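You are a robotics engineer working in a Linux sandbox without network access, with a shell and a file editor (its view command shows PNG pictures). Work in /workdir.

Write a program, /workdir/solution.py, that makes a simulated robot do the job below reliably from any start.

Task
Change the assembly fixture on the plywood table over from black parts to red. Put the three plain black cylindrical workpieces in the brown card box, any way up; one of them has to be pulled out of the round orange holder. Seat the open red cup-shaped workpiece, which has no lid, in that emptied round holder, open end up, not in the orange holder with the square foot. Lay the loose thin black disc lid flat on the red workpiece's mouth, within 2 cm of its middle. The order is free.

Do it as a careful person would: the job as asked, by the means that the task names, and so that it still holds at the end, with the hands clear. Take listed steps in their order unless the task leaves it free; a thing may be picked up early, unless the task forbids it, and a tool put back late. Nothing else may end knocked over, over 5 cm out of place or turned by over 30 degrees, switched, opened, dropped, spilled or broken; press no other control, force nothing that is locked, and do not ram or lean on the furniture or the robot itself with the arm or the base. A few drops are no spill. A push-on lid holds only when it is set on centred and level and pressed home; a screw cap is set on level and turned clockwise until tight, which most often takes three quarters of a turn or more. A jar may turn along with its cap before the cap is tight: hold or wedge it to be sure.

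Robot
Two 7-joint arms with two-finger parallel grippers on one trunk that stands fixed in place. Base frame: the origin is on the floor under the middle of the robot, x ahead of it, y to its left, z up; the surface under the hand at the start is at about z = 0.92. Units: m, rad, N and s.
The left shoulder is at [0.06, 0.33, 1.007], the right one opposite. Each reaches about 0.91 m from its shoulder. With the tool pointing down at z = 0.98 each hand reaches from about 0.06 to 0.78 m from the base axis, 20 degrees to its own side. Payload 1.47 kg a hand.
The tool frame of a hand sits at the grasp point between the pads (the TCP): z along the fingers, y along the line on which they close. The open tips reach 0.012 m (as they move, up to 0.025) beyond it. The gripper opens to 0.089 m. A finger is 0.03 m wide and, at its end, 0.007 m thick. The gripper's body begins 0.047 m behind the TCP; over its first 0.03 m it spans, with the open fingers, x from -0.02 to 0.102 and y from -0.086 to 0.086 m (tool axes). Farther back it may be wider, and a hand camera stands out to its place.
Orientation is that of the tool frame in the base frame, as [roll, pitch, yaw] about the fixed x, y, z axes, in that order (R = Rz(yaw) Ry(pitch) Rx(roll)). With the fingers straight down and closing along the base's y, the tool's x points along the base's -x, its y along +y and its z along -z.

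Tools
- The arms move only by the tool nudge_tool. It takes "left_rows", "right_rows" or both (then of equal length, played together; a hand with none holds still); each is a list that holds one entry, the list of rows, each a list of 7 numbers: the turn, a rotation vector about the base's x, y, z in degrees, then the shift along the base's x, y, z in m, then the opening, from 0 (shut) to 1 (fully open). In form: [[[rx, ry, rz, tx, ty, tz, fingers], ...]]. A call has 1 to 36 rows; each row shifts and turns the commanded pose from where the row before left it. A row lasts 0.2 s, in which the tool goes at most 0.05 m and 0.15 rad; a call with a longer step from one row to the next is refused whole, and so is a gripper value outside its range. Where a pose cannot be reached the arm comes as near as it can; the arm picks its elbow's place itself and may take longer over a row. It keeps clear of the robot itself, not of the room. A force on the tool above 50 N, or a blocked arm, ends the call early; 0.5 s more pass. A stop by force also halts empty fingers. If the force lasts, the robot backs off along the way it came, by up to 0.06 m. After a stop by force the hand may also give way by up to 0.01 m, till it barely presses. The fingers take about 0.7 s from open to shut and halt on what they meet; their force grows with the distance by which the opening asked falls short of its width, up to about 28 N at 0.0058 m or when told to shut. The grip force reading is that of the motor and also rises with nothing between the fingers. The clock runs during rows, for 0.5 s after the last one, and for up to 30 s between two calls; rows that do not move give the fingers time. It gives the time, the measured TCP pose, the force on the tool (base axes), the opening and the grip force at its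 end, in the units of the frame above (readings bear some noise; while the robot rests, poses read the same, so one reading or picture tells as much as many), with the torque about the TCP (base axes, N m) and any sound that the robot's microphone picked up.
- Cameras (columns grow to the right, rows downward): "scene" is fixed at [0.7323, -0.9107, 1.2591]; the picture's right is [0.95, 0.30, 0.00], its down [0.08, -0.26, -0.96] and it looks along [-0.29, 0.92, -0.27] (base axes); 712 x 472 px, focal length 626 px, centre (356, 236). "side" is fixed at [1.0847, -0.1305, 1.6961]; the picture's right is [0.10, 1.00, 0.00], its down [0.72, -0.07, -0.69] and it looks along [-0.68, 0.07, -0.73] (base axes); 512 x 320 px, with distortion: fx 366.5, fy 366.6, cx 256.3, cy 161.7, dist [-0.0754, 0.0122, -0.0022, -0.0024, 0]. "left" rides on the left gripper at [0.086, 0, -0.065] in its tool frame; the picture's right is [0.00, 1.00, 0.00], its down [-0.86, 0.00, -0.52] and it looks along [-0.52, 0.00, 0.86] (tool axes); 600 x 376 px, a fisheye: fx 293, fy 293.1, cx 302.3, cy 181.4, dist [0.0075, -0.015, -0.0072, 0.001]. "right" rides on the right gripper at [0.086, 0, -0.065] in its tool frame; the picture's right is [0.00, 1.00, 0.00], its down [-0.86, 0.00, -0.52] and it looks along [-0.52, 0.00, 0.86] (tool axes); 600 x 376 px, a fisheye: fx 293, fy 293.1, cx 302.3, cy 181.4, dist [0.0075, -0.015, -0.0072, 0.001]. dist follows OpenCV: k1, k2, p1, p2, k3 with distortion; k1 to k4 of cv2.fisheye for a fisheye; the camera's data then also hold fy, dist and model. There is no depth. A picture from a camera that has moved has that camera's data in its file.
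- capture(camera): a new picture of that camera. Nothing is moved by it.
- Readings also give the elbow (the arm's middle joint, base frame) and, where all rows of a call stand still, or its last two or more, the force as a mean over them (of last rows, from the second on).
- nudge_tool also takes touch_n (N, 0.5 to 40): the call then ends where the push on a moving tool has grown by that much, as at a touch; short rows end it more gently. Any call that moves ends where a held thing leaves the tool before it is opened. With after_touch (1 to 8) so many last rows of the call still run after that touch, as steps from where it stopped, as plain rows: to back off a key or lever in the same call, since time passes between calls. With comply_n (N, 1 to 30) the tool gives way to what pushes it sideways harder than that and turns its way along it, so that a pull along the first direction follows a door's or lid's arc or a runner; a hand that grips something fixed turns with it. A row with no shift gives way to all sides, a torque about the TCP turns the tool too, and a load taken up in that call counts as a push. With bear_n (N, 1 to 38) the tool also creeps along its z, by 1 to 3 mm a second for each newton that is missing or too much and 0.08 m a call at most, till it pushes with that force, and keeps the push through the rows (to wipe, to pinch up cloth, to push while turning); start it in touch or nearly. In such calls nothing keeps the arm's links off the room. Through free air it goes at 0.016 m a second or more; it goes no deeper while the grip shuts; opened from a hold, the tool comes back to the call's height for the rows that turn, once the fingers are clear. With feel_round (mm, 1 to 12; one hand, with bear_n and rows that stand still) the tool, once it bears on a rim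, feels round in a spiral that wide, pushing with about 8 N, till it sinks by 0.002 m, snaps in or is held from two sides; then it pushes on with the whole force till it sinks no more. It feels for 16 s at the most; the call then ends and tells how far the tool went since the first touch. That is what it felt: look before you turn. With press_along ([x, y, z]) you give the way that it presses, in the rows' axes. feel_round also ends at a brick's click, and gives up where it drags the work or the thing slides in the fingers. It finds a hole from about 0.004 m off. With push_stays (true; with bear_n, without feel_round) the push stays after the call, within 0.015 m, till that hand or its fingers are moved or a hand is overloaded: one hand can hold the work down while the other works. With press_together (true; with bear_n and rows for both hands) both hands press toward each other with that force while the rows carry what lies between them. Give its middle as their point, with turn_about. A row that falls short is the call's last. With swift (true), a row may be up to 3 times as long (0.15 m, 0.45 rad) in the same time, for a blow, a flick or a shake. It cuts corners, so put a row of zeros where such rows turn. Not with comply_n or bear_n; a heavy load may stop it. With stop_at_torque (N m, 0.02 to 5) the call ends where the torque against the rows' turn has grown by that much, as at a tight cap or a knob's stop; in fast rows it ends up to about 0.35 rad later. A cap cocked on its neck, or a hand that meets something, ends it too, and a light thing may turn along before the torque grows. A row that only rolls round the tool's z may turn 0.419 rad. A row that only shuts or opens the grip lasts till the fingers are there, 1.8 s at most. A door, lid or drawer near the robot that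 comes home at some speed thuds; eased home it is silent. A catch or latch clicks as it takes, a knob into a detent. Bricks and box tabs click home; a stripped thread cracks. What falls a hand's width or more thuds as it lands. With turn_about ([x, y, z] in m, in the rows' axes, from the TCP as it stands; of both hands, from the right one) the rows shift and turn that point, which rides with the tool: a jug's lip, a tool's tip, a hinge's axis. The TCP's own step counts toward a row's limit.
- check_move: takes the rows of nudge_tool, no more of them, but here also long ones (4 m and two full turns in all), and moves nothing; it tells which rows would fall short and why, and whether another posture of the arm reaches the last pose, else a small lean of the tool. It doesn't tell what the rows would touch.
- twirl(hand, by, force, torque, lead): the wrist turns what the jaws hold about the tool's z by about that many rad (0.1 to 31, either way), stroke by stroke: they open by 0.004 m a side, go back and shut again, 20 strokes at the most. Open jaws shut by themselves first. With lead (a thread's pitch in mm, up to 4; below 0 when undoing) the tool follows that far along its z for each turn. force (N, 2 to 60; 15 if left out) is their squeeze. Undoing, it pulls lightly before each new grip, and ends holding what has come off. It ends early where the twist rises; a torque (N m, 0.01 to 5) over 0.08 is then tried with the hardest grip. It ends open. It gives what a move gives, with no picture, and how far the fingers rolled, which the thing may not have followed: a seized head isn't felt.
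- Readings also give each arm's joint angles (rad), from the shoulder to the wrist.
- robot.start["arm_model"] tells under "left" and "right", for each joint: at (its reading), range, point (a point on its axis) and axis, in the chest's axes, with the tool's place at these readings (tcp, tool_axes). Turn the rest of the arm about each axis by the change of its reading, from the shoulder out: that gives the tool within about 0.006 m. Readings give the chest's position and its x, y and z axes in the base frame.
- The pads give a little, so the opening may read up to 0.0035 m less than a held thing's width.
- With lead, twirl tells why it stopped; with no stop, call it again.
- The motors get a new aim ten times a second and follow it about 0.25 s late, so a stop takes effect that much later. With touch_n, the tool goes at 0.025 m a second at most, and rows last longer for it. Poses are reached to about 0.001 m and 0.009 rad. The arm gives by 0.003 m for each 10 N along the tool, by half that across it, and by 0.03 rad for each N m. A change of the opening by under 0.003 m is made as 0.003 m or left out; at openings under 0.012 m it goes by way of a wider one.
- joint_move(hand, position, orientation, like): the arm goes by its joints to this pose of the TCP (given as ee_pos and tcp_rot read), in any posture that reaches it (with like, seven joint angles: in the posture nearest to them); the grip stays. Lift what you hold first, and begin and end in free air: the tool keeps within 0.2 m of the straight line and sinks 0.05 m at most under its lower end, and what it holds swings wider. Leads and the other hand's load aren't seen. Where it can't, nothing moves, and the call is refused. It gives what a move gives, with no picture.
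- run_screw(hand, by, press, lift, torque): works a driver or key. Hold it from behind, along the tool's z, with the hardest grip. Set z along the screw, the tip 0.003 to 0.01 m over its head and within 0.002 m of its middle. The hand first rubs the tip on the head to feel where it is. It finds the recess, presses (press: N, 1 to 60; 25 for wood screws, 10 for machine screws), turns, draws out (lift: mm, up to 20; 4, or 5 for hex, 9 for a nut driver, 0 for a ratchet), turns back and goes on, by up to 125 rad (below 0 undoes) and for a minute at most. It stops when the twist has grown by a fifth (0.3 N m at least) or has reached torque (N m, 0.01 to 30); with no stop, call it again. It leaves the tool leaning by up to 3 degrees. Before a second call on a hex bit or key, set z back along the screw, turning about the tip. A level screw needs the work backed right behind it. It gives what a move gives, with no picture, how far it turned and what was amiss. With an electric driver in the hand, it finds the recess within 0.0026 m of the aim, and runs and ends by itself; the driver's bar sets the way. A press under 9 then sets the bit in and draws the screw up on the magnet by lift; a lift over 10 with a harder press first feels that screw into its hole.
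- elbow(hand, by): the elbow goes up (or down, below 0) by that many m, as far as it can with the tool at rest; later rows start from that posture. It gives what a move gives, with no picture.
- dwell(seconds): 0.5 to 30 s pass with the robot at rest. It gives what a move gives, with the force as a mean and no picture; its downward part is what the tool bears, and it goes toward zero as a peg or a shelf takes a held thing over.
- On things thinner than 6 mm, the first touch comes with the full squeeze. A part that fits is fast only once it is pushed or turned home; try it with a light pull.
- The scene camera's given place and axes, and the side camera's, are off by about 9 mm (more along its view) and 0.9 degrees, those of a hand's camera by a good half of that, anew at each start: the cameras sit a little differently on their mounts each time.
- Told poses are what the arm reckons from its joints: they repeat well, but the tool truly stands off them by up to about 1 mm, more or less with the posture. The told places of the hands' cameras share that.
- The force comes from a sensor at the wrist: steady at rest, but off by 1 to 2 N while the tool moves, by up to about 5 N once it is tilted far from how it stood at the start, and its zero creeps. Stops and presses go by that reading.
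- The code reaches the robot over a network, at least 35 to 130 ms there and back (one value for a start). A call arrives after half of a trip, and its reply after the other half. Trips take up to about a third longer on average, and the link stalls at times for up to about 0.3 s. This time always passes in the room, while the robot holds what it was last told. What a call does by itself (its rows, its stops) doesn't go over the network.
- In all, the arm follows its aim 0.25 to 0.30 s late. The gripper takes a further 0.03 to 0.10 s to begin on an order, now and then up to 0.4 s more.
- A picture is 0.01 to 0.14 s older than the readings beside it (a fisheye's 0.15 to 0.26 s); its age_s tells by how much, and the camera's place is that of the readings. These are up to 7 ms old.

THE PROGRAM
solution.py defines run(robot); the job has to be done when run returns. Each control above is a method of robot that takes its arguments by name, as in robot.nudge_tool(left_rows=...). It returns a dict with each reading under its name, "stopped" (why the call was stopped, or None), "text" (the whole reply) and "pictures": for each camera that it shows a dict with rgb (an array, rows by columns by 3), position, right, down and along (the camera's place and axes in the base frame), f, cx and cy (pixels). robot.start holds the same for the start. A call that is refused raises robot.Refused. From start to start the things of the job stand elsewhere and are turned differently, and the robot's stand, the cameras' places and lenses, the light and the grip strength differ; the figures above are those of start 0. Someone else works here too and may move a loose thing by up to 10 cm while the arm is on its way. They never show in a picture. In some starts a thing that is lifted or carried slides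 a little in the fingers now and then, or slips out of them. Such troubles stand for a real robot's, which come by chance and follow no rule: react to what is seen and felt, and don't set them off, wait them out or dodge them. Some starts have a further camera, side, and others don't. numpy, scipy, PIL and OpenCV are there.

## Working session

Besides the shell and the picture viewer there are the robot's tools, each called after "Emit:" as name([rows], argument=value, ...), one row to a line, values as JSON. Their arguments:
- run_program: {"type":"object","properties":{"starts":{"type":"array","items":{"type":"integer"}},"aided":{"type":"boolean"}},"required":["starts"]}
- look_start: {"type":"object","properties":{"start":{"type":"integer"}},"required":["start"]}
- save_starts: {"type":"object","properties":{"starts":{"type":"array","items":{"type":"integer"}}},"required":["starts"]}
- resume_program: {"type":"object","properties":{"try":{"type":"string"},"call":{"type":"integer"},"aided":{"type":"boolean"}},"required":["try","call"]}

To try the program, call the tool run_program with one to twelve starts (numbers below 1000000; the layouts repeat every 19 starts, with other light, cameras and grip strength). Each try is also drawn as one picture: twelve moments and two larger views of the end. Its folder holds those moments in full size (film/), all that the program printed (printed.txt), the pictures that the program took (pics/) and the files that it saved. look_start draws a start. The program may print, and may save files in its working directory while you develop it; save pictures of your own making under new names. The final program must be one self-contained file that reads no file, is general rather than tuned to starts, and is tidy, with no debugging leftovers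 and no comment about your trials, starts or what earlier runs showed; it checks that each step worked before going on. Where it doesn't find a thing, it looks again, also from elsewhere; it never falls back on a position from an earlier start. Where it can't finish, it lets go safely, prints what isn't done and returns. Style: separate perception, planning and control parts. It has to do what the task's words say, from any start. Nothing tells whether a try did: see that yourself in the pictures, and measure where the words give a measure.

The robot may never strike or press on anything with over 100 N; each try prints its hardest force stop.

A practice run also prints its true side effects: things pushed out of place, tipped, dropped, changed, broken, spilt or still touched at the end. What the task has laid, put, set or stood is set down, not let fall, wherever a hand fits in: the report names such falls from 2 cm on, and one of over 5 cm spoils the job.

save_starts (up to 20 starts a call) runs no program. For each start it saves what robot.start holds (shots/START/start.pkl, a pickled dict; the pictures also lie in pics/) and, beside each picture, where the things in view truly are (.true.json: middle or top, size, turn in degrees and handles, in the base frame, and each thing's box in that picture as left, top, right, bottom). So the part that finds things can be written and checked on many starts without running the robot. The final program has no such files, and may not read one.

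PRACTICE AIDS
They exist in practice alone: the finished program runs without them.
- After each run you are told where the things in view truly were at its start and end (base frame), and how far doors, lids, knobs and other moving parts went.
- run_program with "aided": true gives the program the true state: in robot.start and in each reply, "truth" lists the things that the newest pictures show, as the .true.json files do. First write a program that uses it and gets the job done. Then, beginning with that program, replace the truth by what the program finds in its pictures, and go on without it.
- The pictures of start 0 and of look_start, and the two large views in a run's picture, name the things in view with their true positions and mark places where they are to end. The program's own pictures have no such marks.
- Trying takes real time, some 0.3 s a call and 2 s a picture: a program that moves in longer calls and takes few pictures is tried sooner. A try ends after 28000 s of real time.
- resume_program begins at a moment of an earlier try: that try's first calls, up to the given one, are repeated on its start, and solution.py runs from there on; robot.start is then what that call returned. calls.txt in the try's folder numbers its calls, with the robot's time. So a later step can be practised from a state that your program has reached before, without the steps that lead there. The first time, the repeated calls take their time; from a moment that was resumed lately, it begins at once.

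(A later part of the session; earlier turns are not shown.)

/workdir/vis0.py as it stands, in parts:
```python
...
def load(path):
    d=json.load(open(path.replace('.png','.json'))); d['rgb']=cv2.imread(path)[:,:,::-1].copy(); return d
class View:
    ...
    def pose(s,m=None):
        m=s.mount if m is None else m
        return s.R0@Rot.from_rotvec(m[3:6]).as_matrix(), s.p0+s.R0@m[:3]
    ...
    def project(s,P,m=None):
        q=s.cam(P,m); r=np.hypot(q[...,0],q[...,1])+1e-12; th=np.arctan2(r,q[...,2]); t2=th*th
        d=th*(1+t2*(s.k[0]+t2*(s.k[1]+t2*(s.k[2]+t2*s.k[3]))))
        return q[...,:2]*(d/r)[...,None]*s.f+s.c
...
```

View /workdir/my/f_red.png

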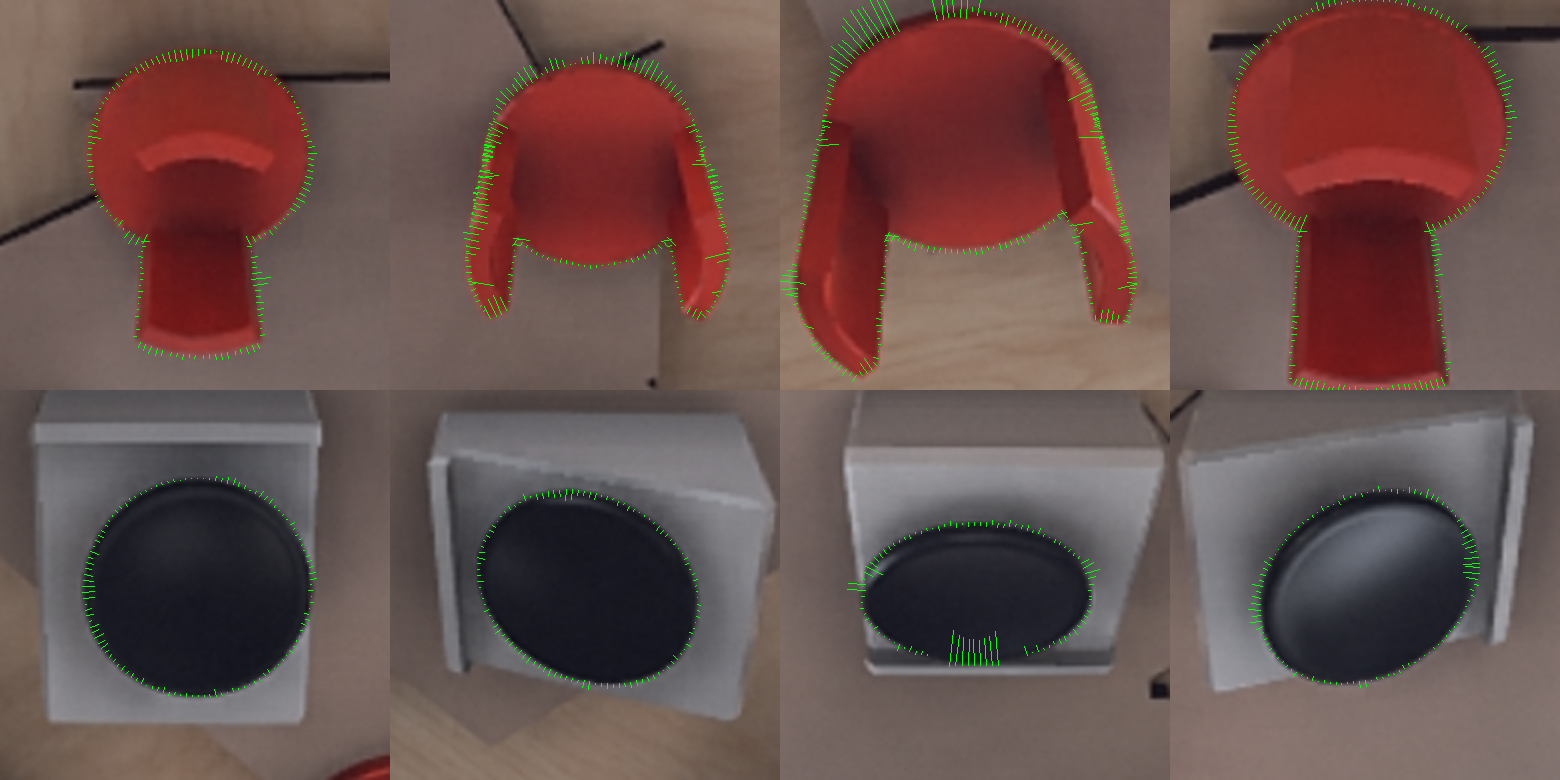

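```bash
cd /workdir && cat > t2.py <<'E'
from vis0 import *
import sys,itertools
np.set_printoptions(precision=2,suppress=True,linewidth=200)
P='runs/004_start0/pics/%03d_right.png'
V=lambda n:View(load(P%n),np.zeros(6))
M=lambda x:np.r_[x[:3]/1e3,np.radians(x[3:6])]
def rays(v,uv,m):
    q=(uv-v.c)/v.f; d=np.linalg.norm(q,axis=-1); th=d.copy()
    for _ in range(8):
        t2=th*th; th=d/(1+t2*(v.k[0]+t2*(v.k[1]+t2*(v.k[2]+t2*v.k[3]))))
    R,p=v.pose(m); return p,np.c_[q*(np.sin(th)/d)[:,None],np.cos(th)]@R.T
def onplane(v,uv,m,z):
    p,d=rays(v,uv,m); return p+d*((z-p[2])/d[:,2:])
def calib(ns,c,half=0.16,res=0.0007,Z=0.92,show=None):
    vs=[V(n) for n in ns]; x=np.zeros(7)
    g=np.arange(-half,half,res); X,Y=np.meshgrid(c[0]+g,c[1]+g)
    G=np.dstack([X,Y,X*0+Z])
    for rng in (24,5,3):
        tops=[];oks=[]
        for v in vs:
            v.mount=M(x); uv=v.project(G).astype(np.float32)
            t=cv2.remap(v.rgb,uv[...,0],uv[...,1],cv2.INTER_CUBIC)
            L=np.log(t.mean(2).clip(1)+5); wood=(t[...,0]-t[...,2]>0.12*t[...,0])&(t.mean(2)>60)&(t[...,1]>0.6*t[...,0])&(uv[...,0]>40)&(uv[...,0]<560)&(uv[...,1]>3)&(uv[...,1]<372)
            oks.append(cv2.erode(wood.astype(np.uint8),np.ones((41,41)))>0)
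            tops.append(cv2.GaussianBlur(L,(0,0),1.0)-cv2.GaussianBlur(L,(0,0),4))
        if show: cv2.imwrite(show,np.hstack([(128+t*4000).clip(0,255) for t in tops[:4]]))
        ms=[];h=16
        for a,b in itertools.combinations(range(len(vs)),2):
            A=[];B=[]
            for i in range(h+rng,len(g)-h-rng,20):
                for j in range(h+rng,len(g)-h-rng,20):
                    if not(oks[a][i,j] and oks[b][i,j]): continue
                    s=cv2.matchTemplate(tops[b][i-h-rng:i+h+rng+1,j-h-rng:j+h+rng+1],tops[a][i-h:i+h+1,j-h:j+h+1],cv2.TM_CCOEFF_NORMED)
                    k,l=np.unravel_index(s.argmax(),s.shape)
                    if s[k,l]<0.6 or min(k,l)==0 or max(k,l)==2*rng: continue
                    w=s[k-1:k+2,l-1:l+2]; gr=np.array([w[1,2]-w[1,0],w[2,1]-w[0,1]])/2
                    H=np.array([[w[1,2]+w[1,0]-2*w[1,1],(w[2,2]+w[0,0]-w[0,2]-w[2,0])/4],[0,w[2,1]+w[0,1]-2*w[1,1]]]);H[1,0]=H[0,1]
                    if np.linalg.eigvalsh(-H)[0]<0.01: continue
                    d=-np.linalg.solve(H,gr)+[l-rng,k-rng]
                    A.append(G[i,j]);B.append(G[i,j]+np.r_[d*res,0])
            if A: ms.append((a,b,vs[a].project(np.array(A)),vs[b].project(np.array(B))))
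        def f(x,sp=False):
            o=[(onplane(vs[a],ua,M(x),Z)-onplane(vs[b],ub,M(x),Z))[:,:2]*1e3 for a,b,ua,ub in ms]
            return o if sp else np.r_[np.vstack(o).ravel(),x[6]]
        x=least_squares(f,x,loss='cauchy',f_scale=rng/12,x_scale='jac').x
        o=f(x,True)
    print(x[:6],len(np.vstack(o)),np.median(abs(np.vstack(o))))
    print(' '.join(f'{ns[a]}-{ns[b]}:{len(e)}{np.median(e,0)}' for (a,b,_,_),e in zip(ms,o)))
    return x
calib([160,164,169,173,178],(0.47,0.13),show='my/m.png')
calib([17,21,103,181,2*0+0],(0.55,-0.42))
calib([106,111,115,120,126,142],(0.72,-0.26))
calib([48,53,57,62,69,85],(0.72,-0.26))
E
time python3 t2.py
```

```text
[11.89 -5.04 -3.33 -0.59 -4.68  8.25] 1236 0.18544689897127126
160-164:135[-0.22 -0.29] 160-169:126[-0.05  0.15] 160-173:159[-0.22 -0.21] 160-178:150[0.01 0.01] 164-169:91[0.17 0.27] 164-173:104[-0.04  0.03] 164-178:98[0.15 0.11] 169-173:104[-0.15 -0.27] 169-178:144[ 0.04 -0.22] 173-178:125[0.26 0.13]
[-3.98 -5.98 -3.77 -0.7   0.39  0.  ] 1216 0.19836467980288708
17-21:155[0.15 0.2 ] 17-103:89[ 0.09 -0.04] 17-181:152[-0.07 -0.14] 17-0:167[0.06 0.13] 21-103:66[-0.17 -0.3 ] 21-181:133[-0.24 -0.36] 21-0:122[-0.14 -0.15] 103-181:75[-0.11 -0.09] 103-0:97[0.05 0.19] 181-0:160[0.14 0.14]
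[ 2.71 -5.71 -4.37 -0.63 -1.73  3.41] 1486 0.14268731211744545
106-111:53[ 0.16 -0.26] 106-115:97[-0.02 -0.18] 106-120:98[ 0.03 -0.12] 106-126:90[0.05 0.05] 106-142:122[ 0.17 -0.04] 111-115:100[-0.04  0.05] 111-120:83[-0.15  0.11] 111-126:78[-0.09  0.18] 111-142:53[0.02 0.28] 115-120:137[0.03 0.06] 115-126:125[0.06 0.19] 115-142:100[0.19 0.13] 120-126:161[0.04 0.2 ] 120-142:96[0.13 0.06] 126-142:93[ 0.1  -0.15]
[11.29 -5.76  0.31 -0.71 -4.55  8.02] 1426 0.12342543663865224
48-53:49[0.07 0.4 ] 48-57:91[0.12 0.05] 48-62:90[0.15 0.23] 48-69:91[0.07 0.13] 48-85:114[0.15 0.05] 53-57:95[ 0.04 -0.35] 53-62:85[ 0.12 -0.24] 53-69:78[ 0.03 -0.27] 53-85:48[ 0.04 -0.33] 57-62:131[0.05 0.11] 57-69:125[-0.03  0.05] 57-85:92[0.04 0.01] 62-69:160[-0.09 -0.08] 62-85:88[-0.02 -0.2 ] 69-85:89[ 0.08 -0.05][ WARN:0@0.558] global loadsave.cpp:1063 imwrite_ Unsupported depth image for selected encoder is fallbacked to CV_8U.

real	0m10.385s
user	0m13.665s
sys	0m0.435s
```

View /workdir/my/m.png

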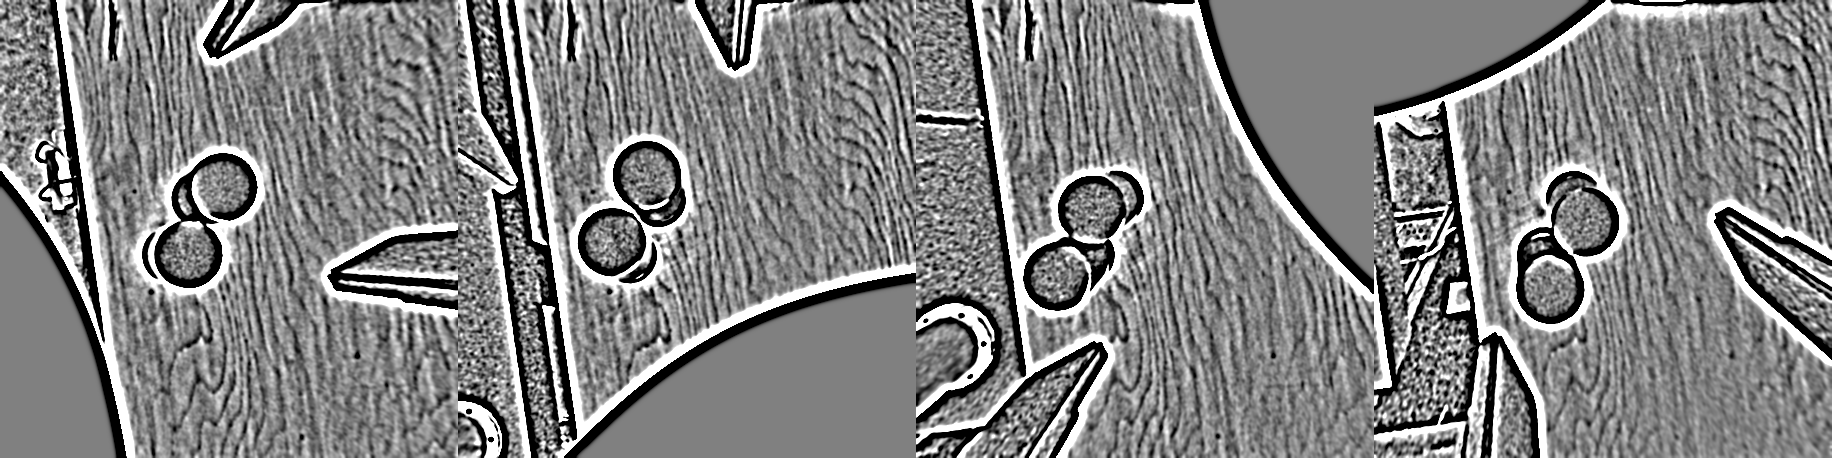

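```bash
cd /workdir && mkdir -p src && cat > src/00_head.py <<'E'
"""Changes the assembly fixture over from black parts to red.

Perception finds the parts by fitting their outlines in the hand cameras' pictures,
planning chooses grips and places, control moves the arms, and the job ties them together.
Units are metres, radians and newtons, in the base frame unless said otherwise.
"""
import itertools
from dataclasses import dataclass, replace

import cv2
import numpy as np
from scipy.ndimage import gaussian_filter1d
from scipy.optimize import least_squares
from scipy.spatial.transform import Rotation

MM = 0.001
DEG = np.pi / 180
UP = np.array([0.0, 0.0, 1.0])

TABLE_Z = 0.92
SHOULDER = {"left": np.array([0.06, 0.33, 1.007]), "right": np.array([0.06, -0.33, 1.007])}
FULL_GAP = 89 * MM


def turn(vector):
    """The rotation matrix of a rotation vector."""
    return Rotation.from_rotvec(vector).as_matrix()


def rotvec(matrix):
    return Rotation.from_matrix(matrix).as_rotvec()


def yawed(angle):
    return turn(UP * angle)


def swing(axis):
    """The least rotation that takes the vertical to this unit axis."""
    normal = np.cross(UP, axis)
    size = np.linalg.norm(normal)
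    return turn(normal / size * np.arctan2(size, axis[2])) if size > 1e-9 else np.eye(3)


def bearing(vector):
    return np.arctan2(vector[1], vector[0])


def level(angle):
    """The level unit vector with this bearing."""
    return np.array([np.cos(angle), np.sin(angle), 0.0])


def wrap(angle):
    return (angle + np.pi) % (2 * np.pi) - np.pi


def at_height(point, z):
    return np.array([point[0], point[1], z])


def apart(a, b):
    """The level distance between two points."""
    return float(np.hypot(a[0] - b[0], a[1] - b[1]))


def tool_frame(yaw, back=UP):
    """Tool axes with the camera's side at this bearing and the wrist in the direction back."""
    return swing(back) @ yawed(yaw) @ np.diag([1.0, -1.0, -1.0])


def tool_yaw(frame):
    return bearing(swing(-frame[:, 2]).T @ frame[:, 0])

E
cat > src/exp_arm.py <<'E'
class Arm:
    def __init__(self, robot, side):
        self.robot, self.side = robot, side
        self.reading = robot.start
        self.opening = 1.0
        self.sync()
    @property
    def position(self): return np.array(self.reading[self.side + "_ee_pos"])
    @property
    def frame(self): return Rotation.from_euler("xyz", self.reading[self.side + "_tcp_rot"]).as_matrix()
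    def sync(self): self.aim, self.aim_frame = self.position, self.frame
    def play(self, rows, **options):
        for first in range(0, len(rows), 36):
            part = [[*map(float, row), float(self.opening)] for row in rows[first:first + 36]]
            self.reading = self.robot.nudge_tool(**{self.side + "_rows": [part]}, **options)
            if self.reading["stopped"]:
                self.sync(); return False
        return True
    def move(self, position, frame=None, step=0.045):
        frame = self.aim_frame if frame is None else frame
        position=np.array(position)
        q7 = self.reading[self.side + "_joint angles"][6] * (1 if self.side == "left" else -1)
        h0, h1 = (bearing(p - SHOULDER[self.side]) for p in (self.aim, position))
        y0 = h0 + q7 + wrap(tool_yaw(self.aim_frame) - h0 - q7)
        y1 = h1 + wrap(tool_yaw(frame) - h1)
        b0, b1 = -self.aim_frame[:, 2], -frame[:, 2]
        n = int(max(np.linalg.norm(position - self.aim) / step, (abs(y1 - y0) + np.linalg.norm(b1 - b0)) / 0.135)) + 1
        rows=[]; p,R=self.aim,self.aim_frame
        for s in np.arange(1,n+1)/n:
            b=b0+(b1-b0)*s; R1=tool_frame(y0+(y1-y0)*s,b/np.linalg.norm(b)); p1=self.aim+(position-self.aim)*s
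            rows.append(np.r_[rotvec(R1@R.T)/DEG,p1-p]); p,R=p1,R1
        self.aim,self.aim_frame=position,frame
        return self.play(rows+[np.zeros(6)])
    def unfold(self,position,frame):
        h=bearing(position-SHOULDER[self.side]); sg=1 if self.side=='left' else -1
        self.reading=self.robot.joint_move(hand=self.side,position=[float(v) for v in position],orientation=[float(v) for v in Rotation.from_matrix(frame).as_euler('xyz')],like=[float(-sg*h),0.2,0,1.4,0,1.3,float(sg*wrap(tool_yaw(frame)-h))])
        self.aim,self.aim_frame=np.array(position),frame
E
cat src/00_head.py src/exp_arm.py > solution.py; cat >> solution.py <<'E'
def run(robot):
    r=Arm(robot,'right'); l=Arm(robot,'left')
    def look(a,x,y,z,yaw,lean=0):
        a.move([x,y,z],tool_frame(yaw*DEG,np.cos(lean*DEG)*UP-np.sin(lean*DEG)*level(yaw*DEG)))
        c=robot.capture(camera=a.side); print(a.side,a.position-a.aim,a.reading[a.side+'_joint angles'],a.reading['stopped'],a.reading['t'])
    l.unfold(np.array([0.55,0.36,1.14]),tool_frame(-90*DEG))
    r.unfold(np.array([0.55,-0.36,1.14]),tool_frame(90*DEG))
    look(l,0.55,0.36,1.14,-90)
    look(l,0.55,0.18,1.14,-90)
    look(l,0.58,0.25,1.10,0)
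    look(l,0.55,0.18,1.14,90)
    look(l,0.55,0.36,1.14,90)
    l.move([0.48,0.46,1.16])
    look(r,0.55,-0.36,1.14,90)
    look(r,0.55,-0.16,1.14,90)
    look(r,0.50,0.04,1.10,90)
    look(r,0.50,0.04,1.10,-90)
    look(r,0.55,-0.16,1.14,-90)
    look(r,0.55,-0.36,1.14,-90)
    look(r,0.55,-0.36,1.08,0,-25)
E
```

```text
(no output)
```

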